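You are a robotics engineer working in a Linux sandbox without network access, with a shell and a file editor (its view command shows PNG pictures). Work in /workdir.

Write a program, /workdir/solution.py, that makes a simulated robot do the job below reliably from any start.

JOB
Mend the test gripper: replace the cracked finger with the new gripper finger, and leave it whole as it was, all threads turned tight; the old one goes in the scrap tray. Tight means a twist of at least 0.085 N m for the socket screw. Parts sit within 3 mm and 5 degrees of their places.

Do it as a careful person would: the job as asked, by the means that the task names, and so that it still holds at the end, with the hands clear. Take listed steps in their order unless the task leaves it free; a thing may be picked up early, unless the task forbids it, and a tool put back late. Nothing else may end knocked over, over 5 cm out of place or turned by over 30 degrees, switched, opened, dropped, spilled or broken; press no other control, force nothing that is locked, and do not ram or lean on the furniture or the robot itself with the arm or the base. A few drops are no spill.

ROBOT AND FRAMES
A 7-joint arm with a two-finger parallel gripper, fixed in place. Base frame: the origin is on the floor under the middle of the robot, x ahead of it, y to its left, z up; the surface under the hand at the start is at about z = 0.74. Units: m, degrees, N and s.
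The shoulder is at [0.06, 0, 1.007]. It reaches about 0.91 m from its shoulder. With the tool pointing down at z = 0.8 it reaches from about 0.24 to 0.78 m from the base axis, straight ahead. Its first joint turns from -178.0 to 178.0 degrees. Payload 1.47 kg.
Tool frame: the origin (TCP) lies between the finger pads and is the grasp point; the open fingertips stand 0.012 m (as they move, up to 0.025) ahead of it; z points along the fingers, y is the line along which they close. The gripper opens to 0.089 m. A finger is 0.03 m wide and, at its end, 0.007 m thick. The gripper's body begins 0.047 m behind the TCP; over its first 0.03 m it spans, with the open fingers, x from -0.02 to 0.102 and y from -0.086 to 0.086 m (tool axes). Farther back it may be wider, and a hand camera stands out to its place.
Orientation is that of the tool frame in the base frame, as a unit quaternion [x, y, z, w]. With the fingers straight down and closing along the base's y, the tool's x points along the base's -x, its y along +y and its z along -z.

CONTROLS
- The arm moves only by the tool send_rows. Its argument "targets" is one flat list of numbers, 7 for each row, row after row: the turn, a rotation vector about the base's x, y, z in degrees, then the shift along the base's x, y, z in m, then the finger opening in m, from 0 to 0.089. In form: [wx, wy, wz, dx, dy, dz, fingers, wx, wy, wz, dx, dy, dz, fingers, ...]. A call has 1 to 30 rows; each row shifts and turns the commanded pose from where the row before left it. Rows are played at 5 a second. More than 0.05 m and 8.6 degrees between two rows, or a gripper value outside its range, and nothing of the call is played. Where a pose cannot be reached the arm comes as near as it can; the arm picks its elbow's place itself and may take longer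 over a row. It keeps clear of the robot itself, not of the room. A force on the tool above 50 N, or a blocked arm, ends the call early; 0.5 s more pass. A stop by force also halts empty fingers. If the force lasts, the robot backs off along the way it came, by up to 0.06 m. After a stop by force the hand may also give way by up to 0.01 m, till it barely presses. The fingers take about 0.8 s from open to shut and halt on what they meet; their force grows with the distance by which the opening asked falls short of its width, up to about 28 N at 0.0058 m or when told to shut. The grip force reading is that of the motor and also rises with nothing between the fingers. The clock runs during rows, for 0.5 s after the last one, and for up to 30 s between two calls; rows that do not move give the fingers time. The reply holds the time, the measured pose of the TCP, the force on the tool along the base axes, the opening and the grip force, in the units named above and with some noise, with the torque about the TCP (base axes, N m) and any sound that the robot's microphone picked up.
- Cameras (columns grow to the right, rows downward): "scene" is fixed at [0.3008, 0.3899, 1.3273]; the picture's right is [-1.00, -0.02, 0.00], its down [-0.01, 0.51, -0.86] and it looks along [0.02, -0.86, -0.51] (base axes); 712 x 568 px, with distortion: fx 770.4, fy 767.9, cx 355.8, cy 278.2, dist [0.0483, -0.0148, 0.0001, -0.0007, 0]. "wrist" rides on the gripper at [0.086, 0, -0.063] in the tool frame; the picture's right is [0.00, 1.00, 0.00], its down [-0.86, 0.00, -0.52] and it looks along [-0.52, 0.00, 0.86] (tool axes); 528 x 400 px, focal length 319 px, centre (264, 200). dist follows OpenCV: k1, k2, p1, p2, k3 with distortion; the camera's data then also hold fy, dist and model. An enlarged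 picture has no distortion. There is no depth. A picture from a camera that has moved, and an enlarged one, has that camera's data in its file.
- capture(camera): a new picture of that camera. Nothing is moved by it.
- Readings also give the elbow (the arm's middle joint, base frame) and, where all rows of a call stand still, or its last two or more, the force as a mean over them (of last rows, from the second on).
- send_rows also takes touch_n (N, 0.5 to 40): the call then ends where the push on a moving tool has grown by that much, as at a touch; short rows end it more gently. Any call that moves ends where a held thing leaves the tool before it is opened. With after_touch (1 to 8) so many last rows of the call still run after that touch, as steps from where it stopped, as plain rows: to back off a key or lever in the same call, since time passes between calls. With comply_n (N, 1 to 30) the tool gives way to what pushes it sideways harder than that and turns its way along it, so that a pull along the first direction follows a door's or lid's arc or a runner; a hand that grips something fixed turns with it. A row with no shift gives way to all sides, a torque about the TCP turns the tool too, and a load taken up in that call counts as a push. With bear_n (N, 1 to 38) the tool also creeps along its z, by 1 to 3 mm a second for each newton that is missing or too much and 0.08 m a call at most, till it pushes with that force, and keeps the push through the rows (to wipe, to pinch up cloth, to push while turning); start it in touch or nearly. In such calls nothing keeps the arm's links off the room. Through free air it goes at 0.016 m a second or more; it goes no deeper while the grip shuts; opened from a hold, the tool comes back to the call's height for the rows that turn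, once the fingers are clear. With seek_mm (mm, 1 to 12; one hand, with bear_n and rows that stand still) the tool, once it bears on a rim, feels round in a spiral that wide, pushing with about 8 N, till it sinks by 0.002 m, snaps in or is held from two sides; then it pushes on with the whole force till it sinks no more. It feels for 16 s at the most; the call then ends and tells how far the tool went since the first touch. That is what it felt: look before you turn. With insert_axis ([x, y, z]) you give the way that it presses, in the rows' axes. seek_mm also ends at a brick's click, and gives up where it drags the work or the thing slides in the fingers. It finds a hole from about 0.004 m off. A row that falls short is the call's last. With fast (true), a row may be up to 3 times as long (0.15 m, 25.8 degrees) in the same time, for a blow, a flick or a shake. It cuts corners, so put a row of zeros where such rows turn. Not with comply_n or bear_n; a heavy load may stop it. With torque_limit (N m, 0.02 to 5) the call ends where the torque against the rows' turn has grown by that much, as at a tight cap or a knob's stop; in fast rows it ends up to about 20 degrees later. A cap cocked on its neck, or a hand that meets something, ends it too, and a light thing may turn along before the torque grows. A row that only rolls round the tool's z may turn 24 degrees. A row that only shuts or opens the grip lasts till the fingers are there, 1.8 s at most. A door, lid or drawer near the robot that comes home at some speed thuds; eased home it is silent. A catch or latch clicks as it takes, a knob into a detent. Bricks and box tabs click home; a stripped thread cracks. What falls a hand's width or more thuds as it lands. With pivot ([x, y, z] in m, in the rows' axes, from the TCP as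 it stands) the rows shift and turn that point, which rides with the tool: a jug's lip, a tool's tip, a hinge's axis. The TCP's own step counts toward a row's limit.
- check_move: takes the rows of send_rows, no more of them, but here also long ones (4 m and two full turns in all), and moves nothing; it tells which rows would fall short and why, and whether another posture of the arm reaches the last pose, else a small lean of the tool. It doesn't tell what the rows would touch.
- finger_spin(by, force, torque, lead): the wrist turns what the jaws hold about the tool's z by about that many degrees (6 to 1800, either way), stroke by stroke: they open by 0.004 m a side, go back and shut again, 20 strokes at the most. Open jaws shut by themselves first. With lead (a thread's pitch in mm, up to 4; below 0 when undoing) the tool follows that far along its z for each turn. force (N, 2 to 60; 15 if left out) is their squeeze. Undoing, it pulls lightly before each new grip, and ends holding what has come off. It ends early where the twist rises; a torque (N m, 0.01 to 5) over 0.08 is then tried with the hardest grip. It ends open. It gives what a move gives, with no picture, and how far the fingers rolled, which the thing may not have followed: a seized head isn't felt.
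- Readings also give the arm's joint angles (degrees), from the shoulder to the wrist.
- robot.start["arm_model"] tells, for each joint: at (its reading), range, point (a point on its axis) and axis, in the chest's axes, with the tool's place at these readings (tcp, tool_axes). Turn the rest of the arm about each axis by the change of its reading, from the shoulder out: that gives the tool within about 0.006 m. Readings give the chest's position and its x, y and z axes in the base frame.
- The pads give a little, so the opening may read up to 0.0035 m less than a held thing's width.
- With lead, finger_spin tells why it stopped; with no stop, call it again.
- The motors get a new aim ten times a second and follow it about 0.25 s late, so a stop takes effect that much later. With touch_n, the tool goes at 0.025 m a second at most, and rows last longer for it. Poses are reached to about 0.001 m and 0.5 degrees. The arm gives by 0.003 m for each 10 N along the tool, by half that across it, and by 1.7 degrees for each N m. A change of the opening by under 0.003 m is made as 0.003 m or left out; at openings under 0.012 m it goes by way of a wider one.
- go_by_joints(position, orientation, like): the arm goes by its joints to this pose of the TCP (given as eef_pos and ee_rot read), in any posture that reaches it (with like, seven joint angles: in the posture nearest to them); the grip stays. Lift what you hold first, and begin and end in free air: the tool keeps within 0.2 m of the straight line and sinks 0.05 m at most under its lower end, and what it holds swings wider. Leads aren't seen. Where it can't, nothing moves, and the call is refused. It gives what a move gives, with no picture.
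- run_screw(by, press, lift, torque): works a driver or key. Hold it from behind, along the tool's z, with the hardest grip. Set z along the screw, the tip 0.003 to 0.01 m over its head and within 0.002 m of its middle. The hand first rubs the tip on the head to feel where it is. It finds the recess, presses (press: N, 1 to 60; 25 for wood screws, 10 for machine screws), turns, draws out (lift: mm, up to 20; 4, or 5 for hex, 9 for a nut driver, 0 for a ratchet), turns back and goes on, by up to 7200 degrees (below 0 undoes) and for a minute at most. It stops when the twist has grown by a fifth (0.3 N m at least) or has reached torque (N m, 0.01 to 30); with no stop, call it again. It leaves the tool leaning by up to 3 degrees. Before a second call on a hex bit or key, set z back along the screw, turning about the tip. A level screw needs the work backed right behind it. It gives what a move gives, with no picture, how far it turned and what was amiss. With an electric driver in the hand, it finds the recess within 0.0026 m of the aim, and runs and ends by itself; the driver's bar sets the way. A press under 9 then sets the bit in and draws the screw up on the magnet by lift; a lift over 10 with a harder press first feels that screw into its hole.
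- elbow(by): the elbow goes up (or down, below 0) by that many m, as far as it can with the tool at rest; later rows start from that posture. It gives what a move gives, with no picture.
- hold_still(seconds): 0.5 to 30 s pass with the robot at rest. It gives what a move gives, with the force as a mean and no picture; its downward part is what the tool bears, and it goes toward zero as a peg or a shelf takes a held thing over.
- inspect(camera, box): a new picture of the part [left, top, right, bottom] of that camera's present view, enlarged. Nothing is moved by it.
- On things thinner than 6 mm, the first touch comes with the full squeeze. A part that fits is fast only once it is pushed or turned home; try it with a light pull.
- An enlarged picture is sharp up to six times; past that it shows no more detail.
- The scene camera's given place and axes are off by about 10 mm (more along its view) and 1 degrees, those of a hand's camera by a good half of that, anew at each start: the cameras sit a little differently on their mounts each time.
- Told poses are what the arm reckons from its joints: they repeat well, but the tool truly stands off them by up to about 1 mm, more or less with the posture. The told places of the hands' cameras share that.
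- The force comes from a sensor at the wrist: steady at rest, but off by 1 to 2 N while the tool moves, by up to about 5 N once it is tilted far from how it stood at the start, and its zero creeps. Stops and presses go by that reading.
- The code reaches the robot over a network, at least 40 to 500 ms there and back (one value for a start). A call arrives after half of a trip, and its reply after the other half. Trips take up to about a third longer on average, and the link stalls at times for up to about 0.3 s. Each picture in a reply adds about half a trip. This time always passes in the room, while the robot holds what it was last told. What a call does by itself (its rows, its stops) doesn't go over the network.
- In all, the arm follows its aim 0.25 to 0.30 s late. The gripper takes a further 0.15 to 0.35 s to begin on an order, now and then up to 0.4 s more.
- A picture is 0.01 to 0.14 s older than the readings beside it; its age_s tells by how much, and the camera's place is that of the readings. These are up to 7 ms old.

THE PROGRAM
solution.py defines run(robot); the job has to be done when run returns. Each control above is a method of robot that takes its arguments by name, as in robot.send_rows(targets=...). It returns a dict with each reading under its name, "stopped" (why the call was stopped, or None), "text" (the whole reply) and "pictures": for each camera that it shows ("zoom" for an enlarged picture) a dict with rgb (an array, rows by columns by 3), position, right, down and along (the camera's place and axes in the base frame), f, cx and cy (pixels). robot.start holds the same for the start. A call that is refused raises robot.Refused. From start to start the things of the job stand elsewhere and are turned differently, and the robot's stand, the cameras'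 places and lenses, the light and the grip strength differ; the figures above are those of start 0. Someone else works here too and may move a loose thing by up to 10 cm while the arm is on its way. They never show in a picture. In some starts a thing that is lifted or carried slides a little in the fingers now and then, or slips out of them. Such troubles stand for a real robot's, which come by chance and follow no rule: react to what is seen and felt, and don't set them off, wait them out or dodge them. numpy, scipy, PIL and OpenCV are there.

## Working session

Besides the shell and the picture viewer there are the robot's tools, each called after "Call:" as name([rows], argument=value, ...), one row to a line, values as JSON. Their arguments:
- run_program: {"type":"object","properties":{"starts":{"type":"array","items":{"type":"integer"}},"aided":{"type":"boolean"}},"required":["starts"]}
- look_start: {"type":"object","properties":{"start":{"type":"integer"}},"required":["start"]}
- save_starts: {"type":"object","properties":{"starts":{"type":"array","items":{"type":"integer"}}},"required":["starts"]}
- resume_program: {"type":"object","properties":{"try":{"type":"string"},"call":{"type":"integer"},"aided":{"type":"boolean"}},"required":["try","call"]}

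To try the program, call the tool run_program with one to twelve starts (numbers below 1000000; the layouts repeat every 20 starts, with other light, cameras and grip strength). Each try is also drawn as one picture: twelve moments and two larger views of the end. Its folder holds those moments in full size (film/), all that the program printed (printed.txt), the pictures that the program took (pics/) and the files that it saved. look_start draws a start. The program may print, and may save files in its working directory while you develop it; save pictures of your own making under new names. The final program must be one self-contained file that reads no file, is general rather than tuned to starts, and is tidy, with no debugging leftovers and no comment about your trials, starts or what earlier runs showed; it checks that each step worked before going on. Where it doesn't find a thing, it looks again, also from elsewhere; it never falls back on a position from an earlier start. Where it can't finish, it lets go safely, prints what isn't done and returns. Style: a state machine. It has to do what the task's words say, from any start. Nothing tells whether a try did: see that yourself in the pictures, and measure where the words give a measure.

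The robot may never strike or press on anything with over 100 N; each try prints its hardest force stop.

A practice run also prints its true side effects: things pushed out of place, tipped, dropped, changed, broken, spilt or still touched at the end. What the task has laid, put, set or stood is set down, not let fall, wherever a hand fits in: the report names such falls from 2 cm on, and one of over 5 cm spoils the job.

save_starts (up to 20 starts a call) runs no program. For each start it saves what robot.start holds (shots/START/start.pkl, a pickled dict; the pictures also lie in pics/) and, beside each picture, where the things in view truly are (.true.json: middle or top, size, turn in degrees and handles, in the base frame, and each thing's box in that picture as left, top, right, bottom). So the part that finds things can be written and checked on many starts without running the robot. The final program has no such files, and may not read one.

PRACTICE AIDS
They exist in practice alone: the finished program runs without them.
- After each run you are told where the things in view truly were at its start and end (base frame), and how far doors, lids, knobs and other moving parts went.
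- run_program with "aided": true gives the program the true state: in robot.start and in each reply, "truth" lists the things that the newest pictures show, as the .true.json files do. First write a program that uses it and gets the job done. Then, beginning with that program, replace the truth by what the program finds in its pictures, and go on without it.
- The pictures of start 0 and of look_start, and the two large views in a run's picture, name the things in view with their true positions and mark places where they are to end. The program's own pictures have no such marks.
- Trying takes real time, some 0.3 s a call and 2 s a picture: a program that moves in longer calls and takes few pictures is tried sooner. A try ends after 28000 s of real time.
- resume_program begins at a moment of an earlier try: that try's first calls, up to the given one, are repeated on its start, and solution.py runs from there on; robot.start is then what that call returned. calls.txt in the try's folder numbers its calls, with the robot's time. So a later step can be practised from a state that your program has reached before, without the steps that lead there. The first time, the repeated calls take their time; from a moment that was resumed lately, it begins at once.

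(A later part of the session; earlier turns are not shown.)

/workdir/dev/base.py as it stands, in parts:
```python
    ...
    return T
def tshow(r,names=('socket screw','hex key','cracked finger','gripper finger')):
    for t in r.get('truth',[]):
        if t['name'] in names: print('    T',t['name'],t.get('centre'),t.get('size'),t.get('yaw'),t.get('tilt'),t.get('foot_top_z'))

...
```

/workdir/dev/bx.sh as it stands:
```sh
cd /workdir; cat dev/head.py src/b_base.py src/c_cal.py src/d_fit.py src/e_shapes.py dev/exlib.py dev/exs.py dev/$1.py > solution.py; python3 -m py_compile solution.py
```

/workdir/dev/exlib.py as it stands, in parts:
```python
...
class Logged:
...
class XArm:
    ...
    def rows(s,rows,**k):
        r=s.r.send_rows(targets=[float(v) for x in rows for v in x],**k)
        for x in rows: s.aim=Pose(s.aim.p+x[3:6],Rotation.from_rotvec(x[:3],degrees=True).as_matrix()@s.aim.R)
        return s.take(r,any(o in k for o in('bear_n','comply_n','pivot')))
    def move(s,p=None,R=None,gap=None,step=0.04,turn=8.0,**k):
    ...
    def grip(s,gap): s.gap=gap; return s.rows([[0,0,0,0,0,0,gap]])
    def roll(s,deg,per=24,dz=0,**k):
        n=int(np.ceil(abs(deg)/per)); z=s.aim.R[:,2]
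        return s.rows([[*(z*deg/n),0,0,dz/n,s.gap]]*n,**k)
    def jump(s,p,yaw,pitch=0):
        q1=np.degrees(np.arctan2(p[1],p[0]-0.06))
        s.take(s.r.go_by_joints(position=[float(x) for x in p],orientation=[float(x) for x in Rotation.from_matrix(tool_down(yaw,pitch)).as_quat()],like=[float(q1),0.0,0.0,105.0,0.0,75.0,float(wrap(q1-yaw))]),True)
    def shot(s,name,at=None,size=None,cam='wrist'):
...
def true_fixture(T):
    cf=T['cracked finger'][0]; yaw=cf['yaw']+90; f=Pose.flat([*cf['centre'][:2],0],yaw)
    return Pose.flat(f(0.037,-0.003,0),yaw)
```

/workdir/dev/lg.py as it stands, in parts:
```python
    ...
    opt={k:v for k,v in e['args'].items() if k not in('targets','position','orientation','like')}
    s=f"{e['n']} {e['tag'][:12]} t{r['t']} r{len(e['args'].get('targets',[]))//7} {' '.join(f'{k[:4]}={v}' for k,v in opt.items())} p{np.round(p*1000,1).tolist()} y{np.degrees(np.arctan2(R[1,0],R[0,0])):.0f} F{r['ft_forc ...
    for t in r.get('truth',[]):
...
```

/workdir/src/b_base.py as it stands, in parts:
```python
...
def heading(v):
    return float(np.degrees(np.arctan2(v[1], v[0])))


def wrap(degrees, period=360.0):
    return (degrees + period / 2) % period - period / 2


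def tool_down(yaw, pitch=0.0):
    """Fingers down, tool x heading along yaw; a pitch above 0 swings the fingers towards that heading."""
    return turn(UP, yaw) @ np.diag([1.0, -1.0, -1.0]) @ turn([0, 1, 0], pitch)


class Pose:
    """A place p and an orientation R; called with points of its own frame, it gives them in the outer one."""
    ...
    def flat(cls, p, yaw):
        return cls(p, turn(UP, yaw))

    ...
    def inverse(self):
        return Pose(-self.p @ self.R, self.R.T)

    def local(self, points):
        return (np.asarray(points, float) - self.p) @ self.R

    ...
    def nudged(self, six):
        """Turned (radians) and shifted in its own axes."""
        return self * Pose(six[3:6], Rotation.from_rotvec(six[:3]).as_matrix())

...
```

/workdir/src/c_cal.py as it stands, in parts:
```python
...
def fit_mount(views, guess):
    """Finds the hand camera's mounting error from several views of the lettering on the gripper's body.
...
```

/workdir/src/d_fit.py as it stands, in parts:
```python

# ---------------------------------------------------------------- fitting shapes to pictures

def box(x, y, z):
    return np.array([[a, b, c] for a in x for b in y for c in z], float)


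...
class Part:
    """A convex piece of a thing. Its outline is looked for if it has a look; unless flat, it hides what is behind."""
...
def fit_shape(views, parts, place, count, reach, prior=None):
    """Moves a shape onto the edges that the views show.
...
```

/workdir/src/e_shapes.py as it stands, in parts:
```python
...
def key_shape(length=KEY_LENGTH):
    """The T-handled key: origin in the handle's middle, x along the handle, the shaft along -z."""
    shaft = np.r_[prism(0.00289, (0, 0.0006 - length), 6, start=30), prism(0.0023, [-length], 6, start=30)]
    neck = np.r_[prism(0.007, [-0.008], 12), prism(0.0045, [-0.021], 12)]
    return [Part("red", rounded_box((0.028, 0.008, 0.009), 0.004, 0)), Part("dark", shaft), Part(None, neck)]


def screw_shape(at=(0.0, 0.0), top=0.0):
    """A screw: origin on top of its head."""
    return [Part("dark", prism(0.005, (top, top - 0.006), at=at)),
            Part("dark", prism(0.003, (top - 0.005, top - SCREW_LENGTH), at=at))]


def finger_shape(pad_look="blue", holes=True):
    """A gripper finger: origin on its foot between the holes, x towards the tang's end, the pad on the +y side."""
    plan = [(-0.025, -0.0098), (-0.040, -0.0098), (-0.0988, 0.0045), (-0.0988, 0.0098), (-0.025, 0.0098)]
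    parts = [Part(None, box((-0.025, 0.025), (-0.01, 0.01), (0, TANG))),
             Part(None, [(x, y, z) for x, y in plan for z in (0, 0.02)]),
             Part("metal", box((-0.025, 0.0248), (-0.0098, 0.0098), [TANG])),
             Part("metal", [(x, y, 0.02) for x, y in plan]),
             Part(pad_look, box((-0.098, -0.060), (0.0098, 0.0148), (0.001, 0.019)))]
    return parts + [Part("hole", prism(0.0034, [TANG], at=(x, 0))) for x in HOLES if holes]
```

View /workdir/dev/m.png

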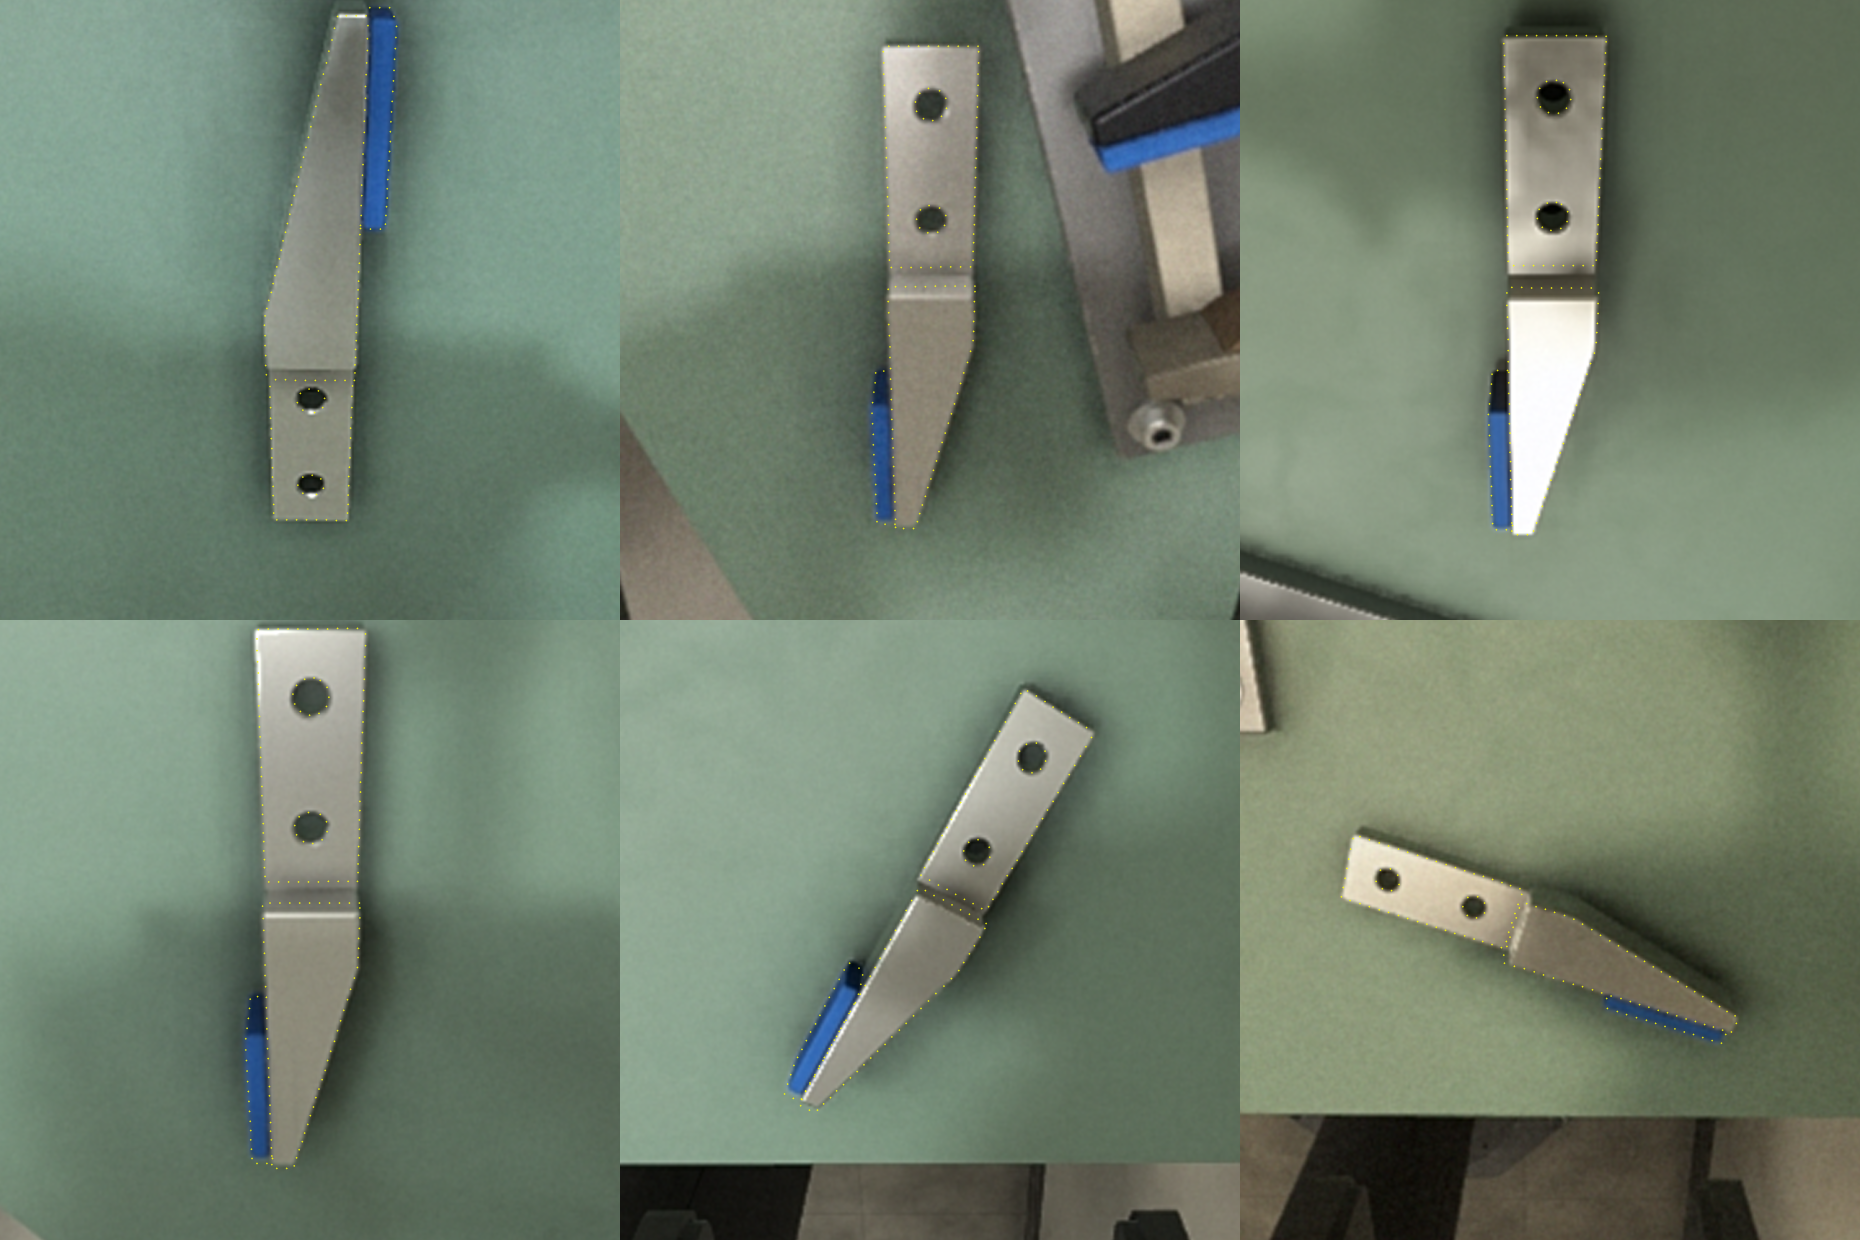

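```bash
cd /workdir; python3 - <<'E'
s=open('/workdir/src/e_shapes.py').read()
s=s.replace("(-0.025, -0.0098), (-0.040, -0.0098), (-0.0988, 0.0045), (-0.0988, 0.0098), (-0.025, 0.0098)","(-0.027, -0.0098), (-0.040, -0.0098), (-0.0993, 0.0045), (-0.0993, 0.0098), (-0.027, 0.0098)").replace("box((-0.025, 0.025)","box((-0.027, 0.025)").replace("box((-0.025, 0.0248)","box((-0.027, 0.0248)")
open('/workdir/src/e_shapes.py','w').write(s)
E
cat > dev/exs.py <<'E'
KL=0.093; FLIP=Pose([0,0,0],np.diag([1,-1,-1.]))
def radial(p): return heading(np.array(p[:2])-[0.06,0])
def put(a,target,local,yaw,pitch=0,**k):
    R=tool_down(yaw,pitch); p=target-R@np.array(local,float)
    d=wrap(yaw-radial(p))-wrap(a.pose.yaw-radial(a.pose.p))
    if abs(d)>150: a.move((p+a.pose.p)/2,tool_down(a.pose.yaw+d/2),**k)
    return a.move(p,R,**k)
def startup(robot):
    a=XArm(robot); F=true_fixture(robot.T); uy=F.yaw
    a.move(F(-0.05,0,1.08)); a.jump(F(-0.03,0,1.08),uy)
    a.move(F(-0.02,-0.04,1.05),tool_down(uy,28)); a.shot('survey')
    L=F(0.052,0.034,0.792); V=[]; Z=[]; ra=radial(L)
    for i,(loc,dy,pit) in enumerate([((0.04,0,0.12),0,10),((0.0,0,0.11),85,25),((0,0,0.10),85,0),((0.0,0,0.05),0,0),((0.0,0,0.09),-85,0),((0.04,0.02,0.11),-85,25)]):
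        put(a,L,loc,ra+dy,pit); V.append(a.shot(f'cal{i}'))
    a.cal,Lf,worst=fit_mount(V,Pose(L,F.R))
    print('cal',np.round(a.cal*1000,1),'z',round(Lf.p[2],4),'worst',round(worst*1000,2))
    C=F(0,0,0.784)
    for i,dy in enumerate((-90,0)):
        put(a,C,(0.02,0,0.08),uy+dy); Z.append(a.shot(f'scr{i}',C,0.06))
    heads=screw_shape((-0.013,0))[:1]+screw_shape((0.013,0))[:1]; G=Pose(C,F.R)
    G,q=fit_shape(Z,heads,lambda x:G.nudged([0,0,x[0],x[1],x[2],x[3]]),4,0.003)
    print('heads',np.round(F.local(G.p)*1000,2),round(G.yaw-uy,2),round(q,2))
    a.ztop=G.p[2]
    return a,Pose(G.p*[1,1,0],F.R)
def key_in_hand(a,name,I):
    W=[a.shot(name),a.shot(name+'z',a.pose(I(0,0,-KL+0.006)),0.05)]; G=a.pose*I
    Q,q=fit_shape(W,key_shape(),G.nudged,6,0.006,lambda x:np.array([x[0]*0.3,x[2]*0.1,x[4]*1]))
    return a.pose.inverse()*Q,a.pose.local(W[0].pose.p),q
def fetch_key(a,robot,uy,n=''):
    k=robot.T['hex key'][0]; ky=uy+wrap(k['yaw']+90-uy,180); K=np.array(k['handles'][0]); V=[]
    a.move(a.pose.p*[1,1,0]+[0,0,0.91],gap=0.045)
    for i,(loc,dy,pit) in enumerate([((0,0,0.07),55,0),((0,0,0.06),0,0)]):
        put(a,K,loc,ky+dy,pit); k=robot.T['hex key'][0]; K=np.array(k['handles'][0]); V.append(a.shot(f'kz{i}{n}',K-[0,0,0.03],0.13))
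    ky=uy+wrap(k['yaw']+90-uy,180)
    P,q=fit_shape(V,key_shape(0.06),Pose.flat(K,ky).nudged,6,0.004); G=P*FLIP
    a.move(G(0,0,-0.03),G.R); a.move(G.p,step=0.015); a.grip(0); I=a.pose.inverse()*P; a.hole=P(0,0,-0.067); a.ky=ky
    a.move(G.p+[0,0,0.03],step=0.012); a.move(G.p+[0,0,0.06],tool_down(ky))
    return I
def return_key(a,robot,F,J):
    a.move(a.pose.p+[0,0,0.025]); put(a,F(-0.03,-0.075,0.805),J(0,0,-KL),F.yaw,step=0.025); J,C,q=key_in_hand(a,'k8',J); tip=J(0,0,-KL)
    put(a,a.hole*[1,1,0]+[0,0,0.80],tip,a.ky,step=0.025); put(a,a.hole*[1,1,0]+[0,0,0.777],tip,a.ky)
    a.move(a.aim.p-[0,0,0.035],step=0.005,touch_n=4); z=a.pose(tip)[2]
    if z>0.76: a.rows([[0,0,0,0,0,0,0]]*2,bear_n=6,seek_mm=3); a.move(a.pose.p-[0,0,0.03],step=0.005,touch_n=4)
    print('return',round(z,4),round(a.pose(tip)[2],4)); a.grip(0.04); a.move(a.pose.p+[0,0,0.06])
def drive(a,robot,F,J,C,u,sign,top,n,strokes=6):
    S=F(u,0,top); tip=J(0,0,-KL); ra=radial(S); y0=ra-sign*155; tp=lambda:np.round((a.pose(tip)-S)@F.R*1000,1)
    put(a,S+[0,0,0.015],tip,ra,step=0.025); a.roll(sign*155); put(a,S+F.R@[0,0.0025,0.005],tip,y0)
    a.move(a.aim.p-[0,0,0.014],step=0.002,touch_n=3); zt=a.pose.p[2]-top; t2=C+(tip-C)*(zt-C[2])/(tip-C)[2]; print('touch',np.round(tip*1000,1),np.round(t2*1000,1))
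    if sign>0: tip=t2
    put(a,S*[1,1,0]+[0,0,a.pose(tip)[2]+0.002],tip,y0); out=''
    for s in range(strokes):
        robot.tag=f'{n}s{s}'; d=(S-a.aim(tip))*[1,1,0]; z=a.aim.R[:,2]; y=a.pose.yaw; t=a.last['t']
        a.rows([[0,0,0,*d,0],[0,0,0,0,0,0,0]]+[[*(-sign*z*310/13),0,0,0,0]]*13,bear_n=4,torque_limit=0.25 if sign>0 else 0.1)
        sc=min(robot.T['socket screw'],key=lambda t:np.linalg.norm(np.array(t['centre'])-S))
        out+=f" [{tp()[2]} T{a.last['wrist_torque'][2]} y{sc['yaw']:.0f} z{sc['centre'][2]*1000:.0f} t{sc['tilt']}]"
        if a.last['stopped']: out+=' STOP '+a.last['stopped'][:60]; break
        if s==strokes-1: break
        a.rows([[0,0,0,0,0,0.0065,0],[0,0,0,0,0,0,0]]+[[*(sign*z*310/13),0,0,0,0]]*13)
    print(n,out,round(a.last['t']-t,1)); a.shot(n,S,0.05)
    if sign<0 and a.last['stopped']:
        tq=[a.last['wrist_torque'][2]]
        for i in range(6):
            if abs(tq[-1])>0.3 or abs(wrap(a.pose.yaw-ra))>165: break
            a.roll(4); tq.append(a.last['wrist_torque'][2])
        print('tq',tq,[l for l in a.last['text'].split('\n') if 'heard' in l]); a.roll(-8)
    a.move(a.pose.p+[0,0,0.012]); a.roll(wrap(a.pose.yaw-ra))
    return Pose(J.p+tip-J(0,0,-KL),J.R)
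def true_finger(robot,name='gripper finger'):
    t=robot.T[name][0]; P=Pose.flat([*t['centre'][:2],0.74],t['yaw']+90); return Pose(P(0.037,-0.003,0),P.R)
def see_finger(a,robot,n,parts):
    P=true_finger(robot); v=a.shot(n,P(-0.03,0,0.01),0.17); P=true_finger(robot)
    return fit_shape([v],parts,lambda x:P.nudged([0,0,x[0],x[1],x[2],0]),3,0.003)
E
cat > dev/ex9.py <<'E'
def run(robot):
    robot=Logged(robot); a,F=startup(robot); uy=F.yaw
    J=fetch_key(a,robot,uy)
    put(a,F(-0.03,-0.075,0.805),J(0,0,-KL),uy,step=0.025); J,C,q=key_in_hand(a,'k7',J)
    for u,n in((-0.013,'u0'),(0.013,'u1')): J=drive(a,robot,F,J,C,u,1,0.784,n)
    robot.tag='return'; return_key(a,robot,F,J)
    for i,(u,x) in enumerate(((-0.013,-0.003),(0.013,0.002))):
        robot.tag=f'pick{i}'
        put(a,F(u,0,0.7792+0.10),(x,0,0.025),uy,gap=0.02); put(a,F(u,0,0.7792+0.025),(x,0,0.025),uy); a.shot(f'p{i}',F(u,0,0.785),0.06)
        put(a,F(u,0,0.7792),(x,0,0.025),uy,step=0.005,touch_n=4); st=a.last['stopped']; a.grip(0); top=a.pose.local(F(u,0,0.788)); g=a.last['finger_gap']
        a.move(a.aim.p+[0,0,0.014],step=0.005,touch_n=6); st2=a.last['stopped']; a.move(a.aim.p+[0,0,0.012])
        print('pick',np.round(top*1000,1),st and st[:30],g,st2 and st2[:40],a.last['finger_gap'])
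        if a.last['finger_gap']<0.005: return
        robot.tag=f'ins{i}'; tip=top*[1,0,1]+[0,0,0.021]
        P=true_finger(robot); put(a,P(u,0,0.055),tip,P.yaw,step=0.03); put(a,P(u-0.02,0,0.025),tip,P.yaw); a.shot(f'h{i}',a.pose(tip),0.04)
        a.shot(f'hw{i}'); P=true_finger(robot); v=a.shot(f'f{i}',P(0,0,0.01),0.09)
        P,q=fit_shape([v],[p for p in finger_shape() if p.look!='blue' and p.corners[:,2].max()<0.015],lambda x:P.nudged([0,0,x[0],x[1],x[2],0]),3,0.002)
        put(a,P(u,0,0.013),tip,P.yaw); a.move(a.aim.p-[0,0,0.014],step=0.002,touch_n=3); e=np.round(P.local(a.pose(tip))*1000,1); t=a.last['t']
        if e[2]>6: a.rows([[0,0,0,0,0,0,0]]*2,bear_n=4,seek_mm=2); print('  seek',round(a.last['t']-t,1),a.last['text'].split('\n')[-1][-60:])
        a.shot(f'i{i}',P(u,0,0.01),0.05); print('ins',round(q,2),e,np.round(P.local(a.pose(tip))*1000,1))
        a.grip(0.02); a.move(a.pose.p+[0,0,0.04]); a.shot(f'j{i}',P(0,0,0.01),0.09); a.move(a.pose.p+[0,0,0.06])
    robot.tag='old'; gl=np.array([-0.034,0,0.0035]); O=Pose(F(0,0,0.768),F.R)
    put(a,O(gl)+[0,0,0.08],(0,0,0.025),uy,gap=0.034); put(a,O(-0.041,0,0.03),(0,0,0.025),uy); put(a,O(-0.041,0,0.004),(0,0,0.025),uy,step=0.005,touch_n=5); a.grip(0); I=a.pose.inverse()*O
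    a.move(a.aim.p+[0,0,0.012],step=0.004,touch_n=8); print('old',a.last['finger_gap'],a.last['stopped']); a.move(a.aim.p+[0,0,0.025])
    put(a,F(0.016,0.202,0.805),I.p,uy,step=0.03); put(a,F(0.016,0.202,0.754),I.p,uy,step=0.02); a.move(a.aim.p-[0,0,0.014],step=0.003,touch_n=4); a.grip(0.034); a.move(a.pose.p+[0,0,0.08])
    Z=[]
    for i,dy in enumerate((-90,0)):
        put(a,F(0,0,0.768),(0.03,0,0.09),uy+dy,gap=0.089); Z.append(a.shot(f'ch{i}',F(0,0,0.768),0.09))
    a.shot('chs',F(0,0,0.768),0.12,'scene')
    robot.tag='new'; P=true_finger(robot); a.move(a.pose.p*[1,1,0]+[0,0,0.90]); put(a,P(-0.04,0,0.11),(0,0,0.025),P.yaw,gap=0.036); put(a,P(-0.04,0,0.06),(0,0,0.025),P.yaw)
    parts=finger_shape(holes=False)+[Part(None,p.corners) for x in HOLES for p in screw_shape((x,0),0.021)]
    P,q=see_finger(a,robot,'n0',parts); put(a,P(-0.041,0,0.004),(0,0,0.025),P.yaw,step=0.02); a.grip(0); I=a.pose.inverse()*P; a.shot('n1')
    a.move(a.aim.p+[0,0,0.06],step=0.02); put(a,F(-0.01,-0.06,0.805),I.p,uy,step=0.03); v=a.shot('n2',a.pose(I(0,0,0.01)),0.09); G=a.pose*I
    G2,q=fit_shape([v],[p for p in parts if p.look!='blue' and (p.look is None or p.corners[:,2].max()<0.015)],lambda x:G.nudged([0,0,x[0],x[1],x[2],0]),3,0.002); print('inhand',np.round(G.local(G2.p)*1000,1),round(wrap(G2.yaw-G.yaw),1),round(q,2)); I=a.pose.inverse()*G2
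    def hold(p,**k): T=Pose(F(*p),F.R)*I.inverse(); return a.move(T.p,T.R,**k)
    w=lambda:np.round(O.local(a.pose(I.p))*1000,1)
    hold((-0.001,0,0.80)); hold((-0.001,0,0.781)); a.shot('n3',F(0,0,0.78),0.09); hold((-0.001,0,0.764),step=0.002,touch_n=3); print('fit',w(),a.last['ft_force']); a.shot('n4',F(0,0,0.78),0.09)
    if w()[2]>2:
        uu,vv=F.R[:,0],F.R[:,1]
        a.rows([[0,0,0,*(vv*k*0.0005),0] for k in(1,1,-1,-1,-1,-1,1,1)],bear_n=3); print('wiggle',w(),a.last['ft_force'])
    a.move(a.pose.p+F.R[:,0]*0.004,step=0.001,touch_n=3); print('stop',w(),a.last['ft_force']); a.shot('n5',F(0,0,0.78),0.09)
    a.grip(0.034); a.move(a.pose.p+[0,0,0.05]); a.shot('n6',F(0,0,0.78),0.09)
    robot.tag='key2'; J=fetch_key(a,robot,uy,'b')
    put(a,F(-0.03,-0.075,0.808),J(0,0,-KL),uy,step=0.025); J,C,q=key_in_hand(a,'k9',J)
    for u,n in((-0.013,'t0'),(0.013,'t1')): J=drive(a,robot,F,J,C,u,-1,0.788,n,8)
    robot.tag='return'; return_key(a,robot,F,J)
    sy=heading(np.array(robot.start['pictures']['scene']['along']))
    for i,(dy,g) in enumerate(((0,0.02),(90,0.02),(0,0.089))):
        y=radial(F.p)+wrap(sy+dy-radial(F.p),180); put(a,F(-0.03,0.03,0.88),(0,0,0),y,gap=g); a.grip(g); a.shot(f'g{i}',a.pose(0.02,0,-0.06),0.32,'scene')
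E
sh dev/bx.sh ex9
```

```text
(no output)
```

Call:
run_program(starts=[8,17,13,16,0,3], aided=true)

```text
start 8: the program ran to its end; ended at 377 s after 228 calls; force stops 5, the hardest at 62 N; side effects: none; picture: runs/010_start8/film.png
truly, at the start (base frame, m): gripper finger middle [0.373, -0.229, 0.75], turned -35.0 degrees; socket screw middle [0.489, -0.064, 0.773], turned -90.0 degrees; socket screw middle [0.463, -0.064, 0.773], turned -90.0 degrees; cracked finger middle [0.439, -0.061, 0.778], turned -90.0 degrees; scrap top [0.455, 0.14, 0.744], turned -90.0 degrees; hex key middle [0.499, -0.257, 0.797], turned -100.0 degrees; tool block middle [0.505, -0.232, 0.756], turned -100.0 degrees; scrap tray middle [0.455, 0.14, 0.754], turned -90.0 degrees
truly, at the end (base frame, m): gripper finger middle [0.441, -0.026, 0.776], turned 0.0 degrees; socket screw middle [0.489, -0.064, 0.778], turned -21.0 degrees; socket screw middle [0.463, -0.064, 0.773], turned -102.0 degrees; cracked finger middle [0.439, -0.061, 0.778], turned -90.0 degrees; scrap top [0.455, 0.14, 0.744], turned -90.0 degrees; scrap tray middle [0.455, 0.14, 0.754], turned -90.0 degrees; tool block middle [0.505, -0.232, 0.756], turned -101.0 degrees; leaflet middle [0.779, -0.094, 0.873], turned -89.0 degrees; plug-in relay middle [0.488, 0.305, 0.758], turned -90.0 degrees; processor card middle [0.572, 0.298, 0.776], turned -90.0 degrees; card stand middle [0.575, 0.298, 0.748], turned -90.0 degrees
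cal [-5.1 -7.5 -6.7 -0.9  0.  12.4] z 0.7935 worst 0.23
heads [7.1000e-01 4.0000e-02 7.8483e+02] 0.34 1.0
touch [ -2.1  -0.5 101. ] [-1.1 -0.5 99.3]
u0  [-3.0 T-0.01 y-165 z774 t0] [-2.2 T-0.01 y135 z775 t0] [1.3 T-0.02 y-40 z776 t0] [2.1 T-0.02 y-165 z776 t0] [2.8 T-0.02 y136 z777 t0] [3.4 T-0.02 y15 z778 t0] 4.1
touch [-1.1 -0.5 99.3] [ -2.6  -0.4 102. ]
u1  [-2.6 T-0.01 y-164 z774 t0] [-0.8 T-0.01 y80 z775 t0] [2.0 T-0.01 y-43 z776 t0] [2.5 T-0.02 y-164 z776 t0] [3.1 T-0.02 y76 z777 t0] [7.5 T-0.02 y-48 z778 t0] 4.1
return 0.75 0.75
pick [-3.1 -0.5 16.5] None 0.0095 stopped in row 2: the force on the tool  0.0095
  seek 19.2 stops so far: 2, the hardest at 62 N
ins 0.87 [90.6 15.7 12.4] [90.  12.6 -4.9]
pick [ 2.8 -0.4 16.9] None 0.0095 stopped in row 3: the force on the tool  0.0095
ins 0.96 [12.4  0.3 -2. ] [12.4  0.3 -2. ]
old 0.0201 stopped in row 3: the force on the tool changed by as much as was asked; the commanded pose now lies on the row's line, as far along as the tool got
inhand [-0.2  0.1 -0. ] 0.4 0.92
fit [ 0.6 -0.5 19.2] [0.1, -0.3, 0.0]
wiggle [-0.5 -0.6 18.9] [-0.8, -0.1, 2.8]
stop [-0.1 -0.6 18.8] [-0.6, -0.4, 0.5]
touch [-0.1 -0.1 93.8] [ 0.  -0.1 93.5]
t0  [-4.7 T0.0 y87 z777 t0] [-5.4 T0.0 y147 z776 t0] [-6.5 T0.0 y-153 z775 t0] [-7.1 T0.01 y-93 z774 t0] [-2.9 T0.0 y141 z774 t0] [-1.1 T0.0 y-92 z773 t0] STOP stopped in row 15: the torque grew by the amount asked; the  4.5
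tq [0.0, 0.1, 0.14, 0.13] []
touch [-0.1 -0.1 93.8] [-4.900e+00 -1.000e-01  1.025e+02]
t1  [-12.3 T0.01 y-21 z778 t0] STOP stopped in row 15: the torque grew by the amount asked; the  4.3
tq [0.01, 0.03, 0.06, 0.08, 0.07, 0.09, 0.1] []
return 0.7758 0.7739

start 17: the program ran to its end; ended at 391 s after 234 calls; force stops 8, the hardest at 70 N; side effects: none; picture: runs/010_start17/film.png
truly, at the start (base frame, m): gripper finger middle [0.38, -0.199, 0.75], turned -119.0 degrees; socket screw middle [0.539, -0.014, 0.773], turned -90.0 degrees; socket screw middle [0.513, -0.014, 0.773], turned -90.0 degrees; cracked finger middle [0.489, -0.011, 0.778], turned -90.0 degrees; scrap top [0.505, 0.19, 0.744], turned -90.0 degrees; hex key middle [0.624, -0.189, 0.797], turned -91.0 degrees; scrap tray middle [0.505, 0.19, 0.754], turned -90.0 degrees; tool block middle [0.626, -0.163, 0.756], turned -91.0 degrees
truly, at the end (base frame, m): gripper finger middle [0.55, 0.029, 0.801], turned 161.0 degrees; socket screw middle [0.539, -0.014, 0.777], turned -154.0 degrees; socket screw middle [0.513, -0.014, 0.773], turned -120.0 degrees; cracked finger middle [0.488, -0.012, 0.778], turned -90.0 degrees; scrap top [0.505, 0.19, 0.744], turned -90.0 degrees; scrap tray middle [0.505, 0.19, 0.754], turned -90.0 degrees; tool block middle [0.625, -0.162, 0.756], turned -92.0 degrees; leaflet middle [0.829, -0.002, 0.873], turned -85.0 degrees; plug-in relay middle [0.47, 0.355, 0.758], turned -90.0 degrees; plug-in relay middle [0.538, 0.355, 0.758], turned -90.0 degrees; processor card middle [0.622, 0.348, 0.776], turned -90.0 degrees; card stand middle [0.625, 0.348, 0.748], turned -90.0 degrees
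cal [-18.7   3.3  -1.1   2.5  -3.1  13.9] z 0.7923 worst 0.35
heads [1.4000e-01 1.1300e+00 7.8301e+02] 0.53 0.98
touch [ -0.4   0.3 101.4] [ 0.6  0.3 99.4]
u0  [-2.6 T-0.01 y-156 z774 t0] [-2.0 T-0.01 y143 z775 t0] [-1.2 T-0.01 y83 z776 t0] [-0.2 T-0.02 y23 z777 t0] [5.0 T0.0 y149 z777 t0] [5.9 T-0.01 y23 z778 t0] 4.2
touch [ 0.6  0.3 99.4] [ -3.5   0.2 106.9]
u1  [0.6 T-0.01 y83 z774 t0] [5.0 T0.0 y-60 z775 t0] [5.6 T-0.01 y-170 z775 t0] [9.9 T-0.01 y65 z776 t0] [8.6 T-0.02 y-38 z777 t0] [13.6 T-0.01 y147 z777 t0] 4.2
return 0.7817 0.7555
pick [-3.2 -0.1 16.7] None 0.0096 stopped in row 2: the force on the tool  0.0096
  seek 5.1 d from two sides; the commanded pose is now the measured one
ins 0.0 [-12.6 230.2  29.5] [-12.5 230.   29.4]
pick [ 2.4  0.  16.6] None 0.0096 stopped in row 3: the force on the tool  0.0096
  seek 4.9 d from two sides; the commanded pose is now the measured one
ins 0.0 [ -7.4 233.   32.4] [ -7.1 233.1  32.7]
old 0.0256 stopped in row 3: the force on the tool changed by as much as was asked; the commanded pose now lies on the row's line, as far along as the tool got
inhand [ 0.3  0.5 -0. ] 0.4 0.91
fit [ 0.2 -0.2 19.4] [-0.1, 0.1, 0.8]
wiggle [-0.8 -0.4 19.4] [0.0, -0.1, 1.0]
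stop [ 1.8 -0.3 19.5] [0.2, 0.2, -0.1]
touch [ 1.6  0.4 91.8] [ 1.3  0.3 92.3]
t0  [-4.1 T0.0 y94 z777 t0] [-4.9 T0.0 y154 z776 t0] [-5.9 T0.01 y-146 z775 t0] [-6.6 T0.0 y-27 z775 t0] [-5.8 T0.0 y34 z774 t0] [-3.4 T0.01 y-116 z773 t0] STOP stopped in row 12: the torque grew by the amount asked; the  3.4
tq [0.01, 0.0, -0.01, 0.0, 0.0, 0.12, 0.37] []
touch [ 1.6  0.4 91.8] [ -3.2   0.2 100.3]
t1  [0.8 T0.05 y-154 z777 t0] STOP stopped in row 14: the torque grew by the amount asked; the  3.7
tq [0.05, 0.06, 0.07, 0.1, 0.09, 0.1, 0.13] []
return 0.7779 0.7774

start 13: the program ran to its end; ended at 200 s after 106 calls; force stops 1, the hardest at 50 N; side effects: none; picture: runs/010_start13/film.png
truly, at the start (base frame, m): gripper finger middle [0.316, 0.329, 0.75], turned 6.0 degrees; socket screw middle [0.214, 0.489, 0.773], turned 0.0 degrees; socket screw middle [0.214, 0.463, 0.773], turned 0.0 degrees; cracked finger middle [0.212, 0.439, 0.778], turned 0.0 degrees; scrap top [0.01, 0.455, 0.744], turned 0.0 degrees; hex key middle [0.392, 0.576, 0.797], turned 5.0 degrees; tool block middle [0.366, 0.576, 0.756], turned 5.0 degrees
truly, at the end (base frame, m): gripper finger middle [0.316, 0.329, 0.75], turned 6.0 degrees; socket screw middle [0.214, 0.489, 0.773], turned 0.0 degrees; socket screw middle [0.214, 0.463, 0.775], turned -57.0 degrees; cracked finger middle [0.212, 0.439, 0.778], turned 0.0 degrees; scrap top [0.01, 0.455, 0.744], turned 0.0 degrees; tool block middle [0.366, 0.575, 0.756], turned 4.0 degrees; hex key middle [0.392, 0.577, 0.797], turned 5.0 degrees; scrap tray middle [0.01, 0.455, 0.754], turned 0.0 degrees; leaflet middle [0.27, 0.762, 0.873], turned -6.0 degrees; processor card middle [-0.148, 0.573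, 0.776], turned 0.0 degrees
cal [ -0.  -10.6  -3.9   1.    5.2  10. ] z 0.7921 worst 0.12
heads [-4.4000e-01  7.6000e-01  7.8403e+02] -0.16 1.0
touch [-0.7 -0.6 93.8] [-2.  -0.6 96.3]
u0  [0.2 T-0.01 y1 z773 t0] [0.3 T0.0 y3 z773 t0] [-0.0 T-0.01 y4 z773 t0] [-3.1 T0.0 y-144 z774 t0] [1.4 T-0.01 y93 z775 t0] [5.8 T0.01 y-44 z775 t0] 4.3
touch [-2.  -0.6 96.3] [ -4.   -0.6 100.2]
u1  [-0.1 T-0.02 y0 z773 t0] [0.2 T-0.01 y1 z773 t0] [0.3 T0.0 y1 z773 t0] [0.2 T-0.01 y1 z773 t0] [-0.0 T0.0 y2 z773 t0] [-1.8 T-0.02 y2 z773 t0] 4.3
return 0.7453 0.7453
pick [-3.7 -0.  15.9] None 0.0096 stopped in row 2: the force on the tool  0.0096
ins 0.97 [-12.7   0.2  -1.2] [-12.7   0.2  -1.2]
pick [ 1.9 -0.3 16.2] None 0.009 stopped in row 2: the force on the tool  0.0

start 16: the program ran to its end; ended at 444 s after 237 calls; force stops 0; side effects: none; picture: runs/010_start16/film.png
truly, at the start (base frame, m): gripper finger middle [0.412, -0.358, 0.75], turned 2.0 degrees; socket screw middle [0.489, -0.164, 0.773], turned -90.0 degrees; socket screw middle [0.463, -0.164, 0.773], turned -90.0 degrees; cracked finger middle [0.439, -0.161, 0.778], turned -90.0 degrees; scrap top [0.455, 0.04, 0.744], turned -90.0 degrees; plug-in relay middle [0.42, 0.205, 0.758], turned -90.0 degrees; plug-in relay middle [0.488, 0.205, 0.758], turned -90.0 degrees; processor card middle [0.572, 0.198, 0.776], turned -90.0 degrees; motor driver middle [0.34, 0.235, 0.753], turned -90.0 degrees; motor driver middle [0.34, 0.305, 0.755], turned -90.0 degrees; scrap tray middle [0.455, 0.04, 0.754], turned -90.0 degrees; card stand middle [0.575, 0.198, 0.748], turned -90.0 degrees; motor driver middle [0.34, 0.375, 0.753], turned -90.0 degrees; motor driver middle [0.34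, 0.445, 0.755], turned -90.0 degrees
truly, at the end (base frame, m): gripper finger middle [0.439, -0.162, 0.778], turned -90.0 degrees; socket screw middle [0.489, -0.164, 0.773], turned -28.0 degrees; socket screw middle [0.463, -0.164, 0.773], turned -11.0 degrees; cracked finger middle [0.455, 0.04, 0.754], turned -90.0 degrees; scrap top [0.455, 0.04, 0.744], turned -90.0 degrees; scrap tray middle [0.455, 0.04, 0.754], turned -90.0 degrees; hex key middle [0.558, -0.355, 0.797], turned -94.0 degrees; tool block middle [0.559, -0.329, 0.756], turned -95.0 degrees; leaflet middle [0.765, -0.062, 0.873], turned -84.0 degrees; plug-in relay middle [0.42, 0.205, 0.758], turned -90.0 degrees; plug-in relay middle [0.488, 0.205, 0.758], turned -90.0 degrees; processor card middle [0.572, 0.198, 0.776], turned -90.0 degrees; card stand middle [0.575, 0.198, 0.748], turned -90.0 degrees
cal [-5.6  1.   2.1 -3.2 -1.2 -4.2] z 0.792 worst 0.25
heads [-9.2000e-01  5.0000e-02  7.8359e+02] -0.28 0.79
touch [-0.1 -0.3 94.3] [ 1.  -0.3 92.4]
u0  [-3.3 T-0.01 y-179 z774 t0] [-2.4 T-0.01 y121 z775 t0] [-1.7 T-0.01 y62 z776 t0] [-0.8 T-0.01 y2 z777 t0] [-0.2 T0.0 y-58 z778 t0] [3.0 T0.0 y-178 z778 t0] 4.4
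touch [ 1.  -0.3 92.4] [-0.1 -0.3 94.4]
u1  [-2.8 T-0.01 y-177 z774 t0] [-2.0 T-0.01 y123 z775 t0] [-1.2 T-0.01 y64 z776 t0] [1.8 T0.0 y-56 z777 t0] [2.5 T-0.01 y-117 z777 t0] [4.7 T0.0 y-175 z778 t0] 4.4
return 0.7453 0.7453
pick [-3.6 -0.2 15.8] None 0.0097 None 0.0097
ins 0.95 [-13.2   0.1  -0.3] [-13.2   0.1  -0.3]
pick [ 1.8  0.  16. ] None 0.0097 None 0.0097
ins 0.78 [13.   0.1 -0.4] [13.   0.1 -0.4]
old 0.0199 None
inhand [-0.3  0.2 -0. ] 0.1 0.88
fit [-0.7 -0.1  0.4] [-0.4, 0.0, 0.0]
stop [ 0.7 -0.3  0.4] [-1.2, 0.0, -0.2]
touch [-0.3 -0.8 94. ] [ 0.5 -0.8 92.5]
t0  [-5.1 T0.02 y-46 z777 t0] [-3.2 T0.01 y73 z777 t0] [-4.1 T0.02 y133 z776 t0] [-4.9 T0.01 y-167 z775 t0] [-5.8 T0.02 y-106 z774 t0] [-6.5 T0.01 y0 z773 t0] STOP stopped in row 14: the torque grew by the amount asked; the  4.0
tq [0.01, 0.01, 0.01, 0.15, 0.21, 0.27, 0.3] []
touch [-0.3 -0.8 94. ] [-1.2 -0.8 95.4]
t1  [-2.9 T0.02 y-105 z777 t0] [-4.0 T-0.01 y-46 z776 t0] [-4.8 T0.01 y15 z775 t0] [-5.7 T0.02 y74 z775 t0] [-6.5 T0.02 y134 z774 t0] [-3.1 T0.01 y-25 z773 t0] STOP stopped in row 13: the torque grew by the amount asked; the  3.6
tq [0.01, 0.01, 0.01, 0.01, 0.01, 0.18, 0.37] []
return 0.7445 0.7445

start 0: the program ran to its end; ended at 444 s after 229 calls; force stops 1, the hardest at 50 N; side effects: none; picture: runs/010_start0/film.png
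truly, at the start (base frame, m): gripper finger middle [0.125, -0.36, 0.75], turned -2.0 degrees; socket screw middle [0.301, -0.462, 0.773], turned -135.0 degrees; socket screw middle [0.282, -0.443, 0.773], turned -135.0 degrees; cracked finger middle [0.267, -0.425, 0.778], turned -135.0 degrees; scrap top [0.421, -0.293, 0.744], turned -135.0 degrees; scrap tray middle [0.421, -0.293, 0.754], turned -135.0 degrees; leaflet middle [0.552, -0.541, 0.873], turned -131.0 degrees; plug-in relay middle [0.513, -0.152, 0.758], turned -135.0 degrees; plug-in relay middle [0.561, -0.2, 0.758], turned -135.0 degrees; hex key middle [0.206, -0.653, 0.797], turned -123.0 degrees; processor card middle [0.616, -0.265, 0.776], turned -135.0 degrees; motor driver middle [0.477, -0.074, 0.753], turned -135.0 degrees
truly, at the end (base frame, m): gripper finger middle [0.284, -0.399, 0.774], turned -45.0 degrees; socket screw middle [0.301, -0.462, 0.778], turned -98.0 degrees; socket screw middle [0.322, -0.407, 0.756], turned -16.0 degrees; cracked finger middle [0.267, -0.424, 0.778], turned -135.0 degrees; scrap top [0.421, -0.293, 0.744], turned -135.0 degrees; scrap tray middle [0.421, -0.293, 0.754], turned -135.0 degrees; tool block middle [0.222, -0.632, 0.756], turned -123.0 degrees; leaflet middle [0.552, -0.541, 0.873], turned -131.0 degrees; plug-in relay middle [0.513, -0.152, 0.758], turned -135.0 degrees; plug-in relay middle [0.561, -0.2, 0.758], turned -135.0 degrees; hex key middle [0.175, -0.711, 0.748], turned -47.0 degrees; processor card middle [0.616, -0.265, 0.776], turned -135.0 degrees; card stand middle [0.617, -0.267, 0.748], turned -135.0 degrees; motor driver middle [0.477, -0.074, 0.753], turned -135.0 degrees
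cal [-4.6  8.  -3.2  3.8 -0.3  6.5] z 0.7926 worst 0.1
heads [-5.2000e-01  6.0000e-01  7.8471e+02] 0.16 0.91
touch [ 0.  -0.5 95.4] [ 1.4 -0.5 92.9]
u0  [-3.0 T0.0 y141 z774 t0] [-2.0 T-0.01 y81 z775 t0] [-1.4 T-0.01 y21 z776 t0] [-0.8 T-0.02 y-99 z777 t0] [-0.1 T-0.02 y141 z777 t0] [0.5 T-0.02 y21 z778 t0] 4.4
touch [ 1.4 -0.5 92.9] [ 1.5 -0.5 92.6]
u1  [-2.9 T-0.02 y142 z774 t0] [-2.6 T-0.01 y23 z775 t0] [-2.0 T-0.01 y-98 z776 t0] [-1.2 T-0.01 y142 z776 t0] [3.2 T-0.01 y31 z777 t0] [-0.2 T-0.02 y-98 z778 t0] 4.3
return 0.7453 0.7453
pick [-2.9  0.3 16.8] None 0.0096 stopped in row 2: the force on the tool  0.0096
ins 1.0 [-12.9  -0.3   4.6] [-12.9  -0.3   4.6]
pick [ 1.8  0.2 17.1] None 0.0096 stopped in row 2: the force on the tool  0.0083
ins 0.81 [12.2  0.5  3.1] [12.2  0.5  3.1]
old 0.02 stopped in row 4: the force on the tool changed by as much as was asked; the commanded pose now lies on the row's line, as far along as the tool got
inhand [-1.   0.5 -0. ] 0.3 0.91
fit [ 0.1 -0.  18.5] [0.3, 0.1, 0.6]
wiggle [-0.4  0.1 18.6] [0.7, 0.7, 2.9]
stop [ 1.5 -0.5 18.3] [0.7, 0.0, 0.5]
touch [-1.6 -0.1 95.8] [ -5.7  -0.3 103.1]
t0  [-18.5 T0.0 y41 z802 t79] [-31.6 T0.01 y40 z802 t79] [-31.7 T0.02 y41 z802 t79] [-31.6 T0.01 y41 z802 t79] [-31.5 T0.01 y41 z802 t79] [-31.7 T0.02 y41 z802 t79] [-31.6 T0.0 y41 z802 t79] [-31.5 T0.01 y41 z802 t79] 4.8
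touch [-1.6 -0.1 95.8] [ -5.2  -0.3 102.3]
t1  [-18.2 T0.09 y-98 z778 t0] [-20.4 T0.03 y-98 z778 t0] STOP stopped in row 9: the torque grew by the amount asked; the c 2.9
tq [0.03, 0.04, 0.05, 0.09, 0.1, 0.1, 0.1] []
return 0.7768 0.7753

start 3: the program ran to its end; ended at 523 s after 241 calls; force stops 0; side effects: none; picture: runs/010_start3/film.png
truly, at the start (base frame, m): gripper finger middle [0.458, 0.197, 0.75], turned 26.0 degrees; socket screw middle [0.497, 0.407, 0.773], turned -45.0 degrees; socket screw middle [0.479, 0.388, 0.773], turned -45.0 degrees; cracked finger middle [0.46, 0.373, 0.778], turned -45.0 degrees; scrap top [0.329, 0.527, 0.744], turned -45.0 degrees; scrap tray middle [0.329, 0.527, 0.754], turned -45.0 degrees; hex key middle [0.648, 0.274, 0.797], turned -34.0 degrees; tool block middle [0.628, 0.29, 0.756], turned -34.0 degrees
truly, at the end (base frame, m): gripper finger middle [0.46, 0.373, 0.778], turned -45.0 degrees; socket screw middle [0.497, 0.407, 0.773], turned 144.0 degrees; socket screw middle [0.479, 0.388, 0.773], turned 108.0 degrees; cracked finger middle [0.329, 0.527, 0.754], turned -45.0 degrees; scrap top [0.329, 0.527, 0.744], turned -45.0 degrees; scrap tray middle [0.329, 0.527, 0.754], turned -45.0 degrees; tool block middle [0.626, 0.294, 0.756], turned -32.0 degrees; leaflet middle [0.61, 0.662, 0.873], turned -42.0 degrees; plug-in relay middle [0.187, 0.619, 0.758], turned -45.0 degrees; plug-in relay middle [0.235, 0.667, 0.758], turned -45.0 degrees; processor card middle [0.3, 0.722, 0.776], turned -45.0 degrees; card stand middle [0.302, 0.723, 0.748], turned -45.0 degrees
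cal [ 5.   7.3 -2.5 -6.8  1.4  5.9] z 0.7924 worst 0.22
heads [-6.5000e-01  1.7000e-01  7.8441e+02] 0.16 1.0
touch [-0.3  0.1 93.8] [ 0.   0.1 93.2]
u0  [-3.0 T0.0 y-113 z774 t0] [-2.2 T-0.01 y-171 z775 t0] [-1.3 T0.01 y128 z776 t0] [-0.6 T0.0 y68 z777 t0] [0.4 T0.0 y7 z778 t0] [0.6 T0.01 y-53 z778 t0] 4.4
touch [ 0.   0.1 93.2] [ 0.2  0.  93. ]
u1  [-2.8 T0.0 y-113 z774 t0] [-2.0 T0.0 y-173 z775 t0] [-1.4 T-0.01 y129 z776 t0] [-0.7 T-0.01 y68 z777 t0] [0.4 T0.0 y8 z778 t0] [0.7 T0.02 y-52 z778 t0] 4.5
return 0.7426 0.7426
pick [-3.3 -0.2 15.7] None 0.0097 None 0.0097
  seek 18.5 st axes: [[1.0, 0.0, 0.0], [0.0, 1.0, 0.0], [0.0, 0.0, 1.0]]
ins 0.91 [-13.9  -0.    9. ] [-16.6   0.4  -0.5]
pick [ 1.8  0.1 16.9] None 0.0097 None 0.0097
ins 0.81 [12.4 -0.8 -0.8] [12.4 -0.8 -0.8]
old 0.02 None
inhand [-0.2 -0.   0. ] 0.0 0.94
fit [-1.   0.1  0.1] [0.3, 0.4, 0.0]
stop [-0.5  0.3  0.1] [-0.4, -0.1, -0.1]
touch [-2.9 -0.6 94. ] [-3.1 -0.5 94.4]
t0  [-4.2 T0.01 y18 z777 t0] [-5.0 T0.02 y78 z776 t0] [-1.7 T0.0 y-67 z776 t0] [-2.6 T0.02 y59 z775 t0] [-3.1 T0.0 y-174 z775 t0] [-3.7 T0.01 y-53 z774 t0] [-4.3 T0.02 y146 z773 t0] [-8.1 T0.01 y116 z773 t0] STOP stopped in row 10: the torque grew by the amount asked; the  3.0
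tq [0.01, 0.01, 0.01, 0.02, 0.24, 0.3, 0.37] []
touch [-2.9 -0.6 94. ] [-3.  -0.5 94.2]
t1  [-0.3 T0.01 y71 z777 t0] [-0.9 T0.01 y-160 z777 t0] [-5.2 T0.04 y18 z776 t0] [-2.2 T0.01 y146 z775 t0] [-2.7 T0.0 y-86 z775 t0] [-3.4 T0.01 y39 z774 t0] [-4.2 T0.03 y161 z774 t0] [-4.1 T0.0 y144 z773 t0] 4.9
return 0.77 0.7439
```

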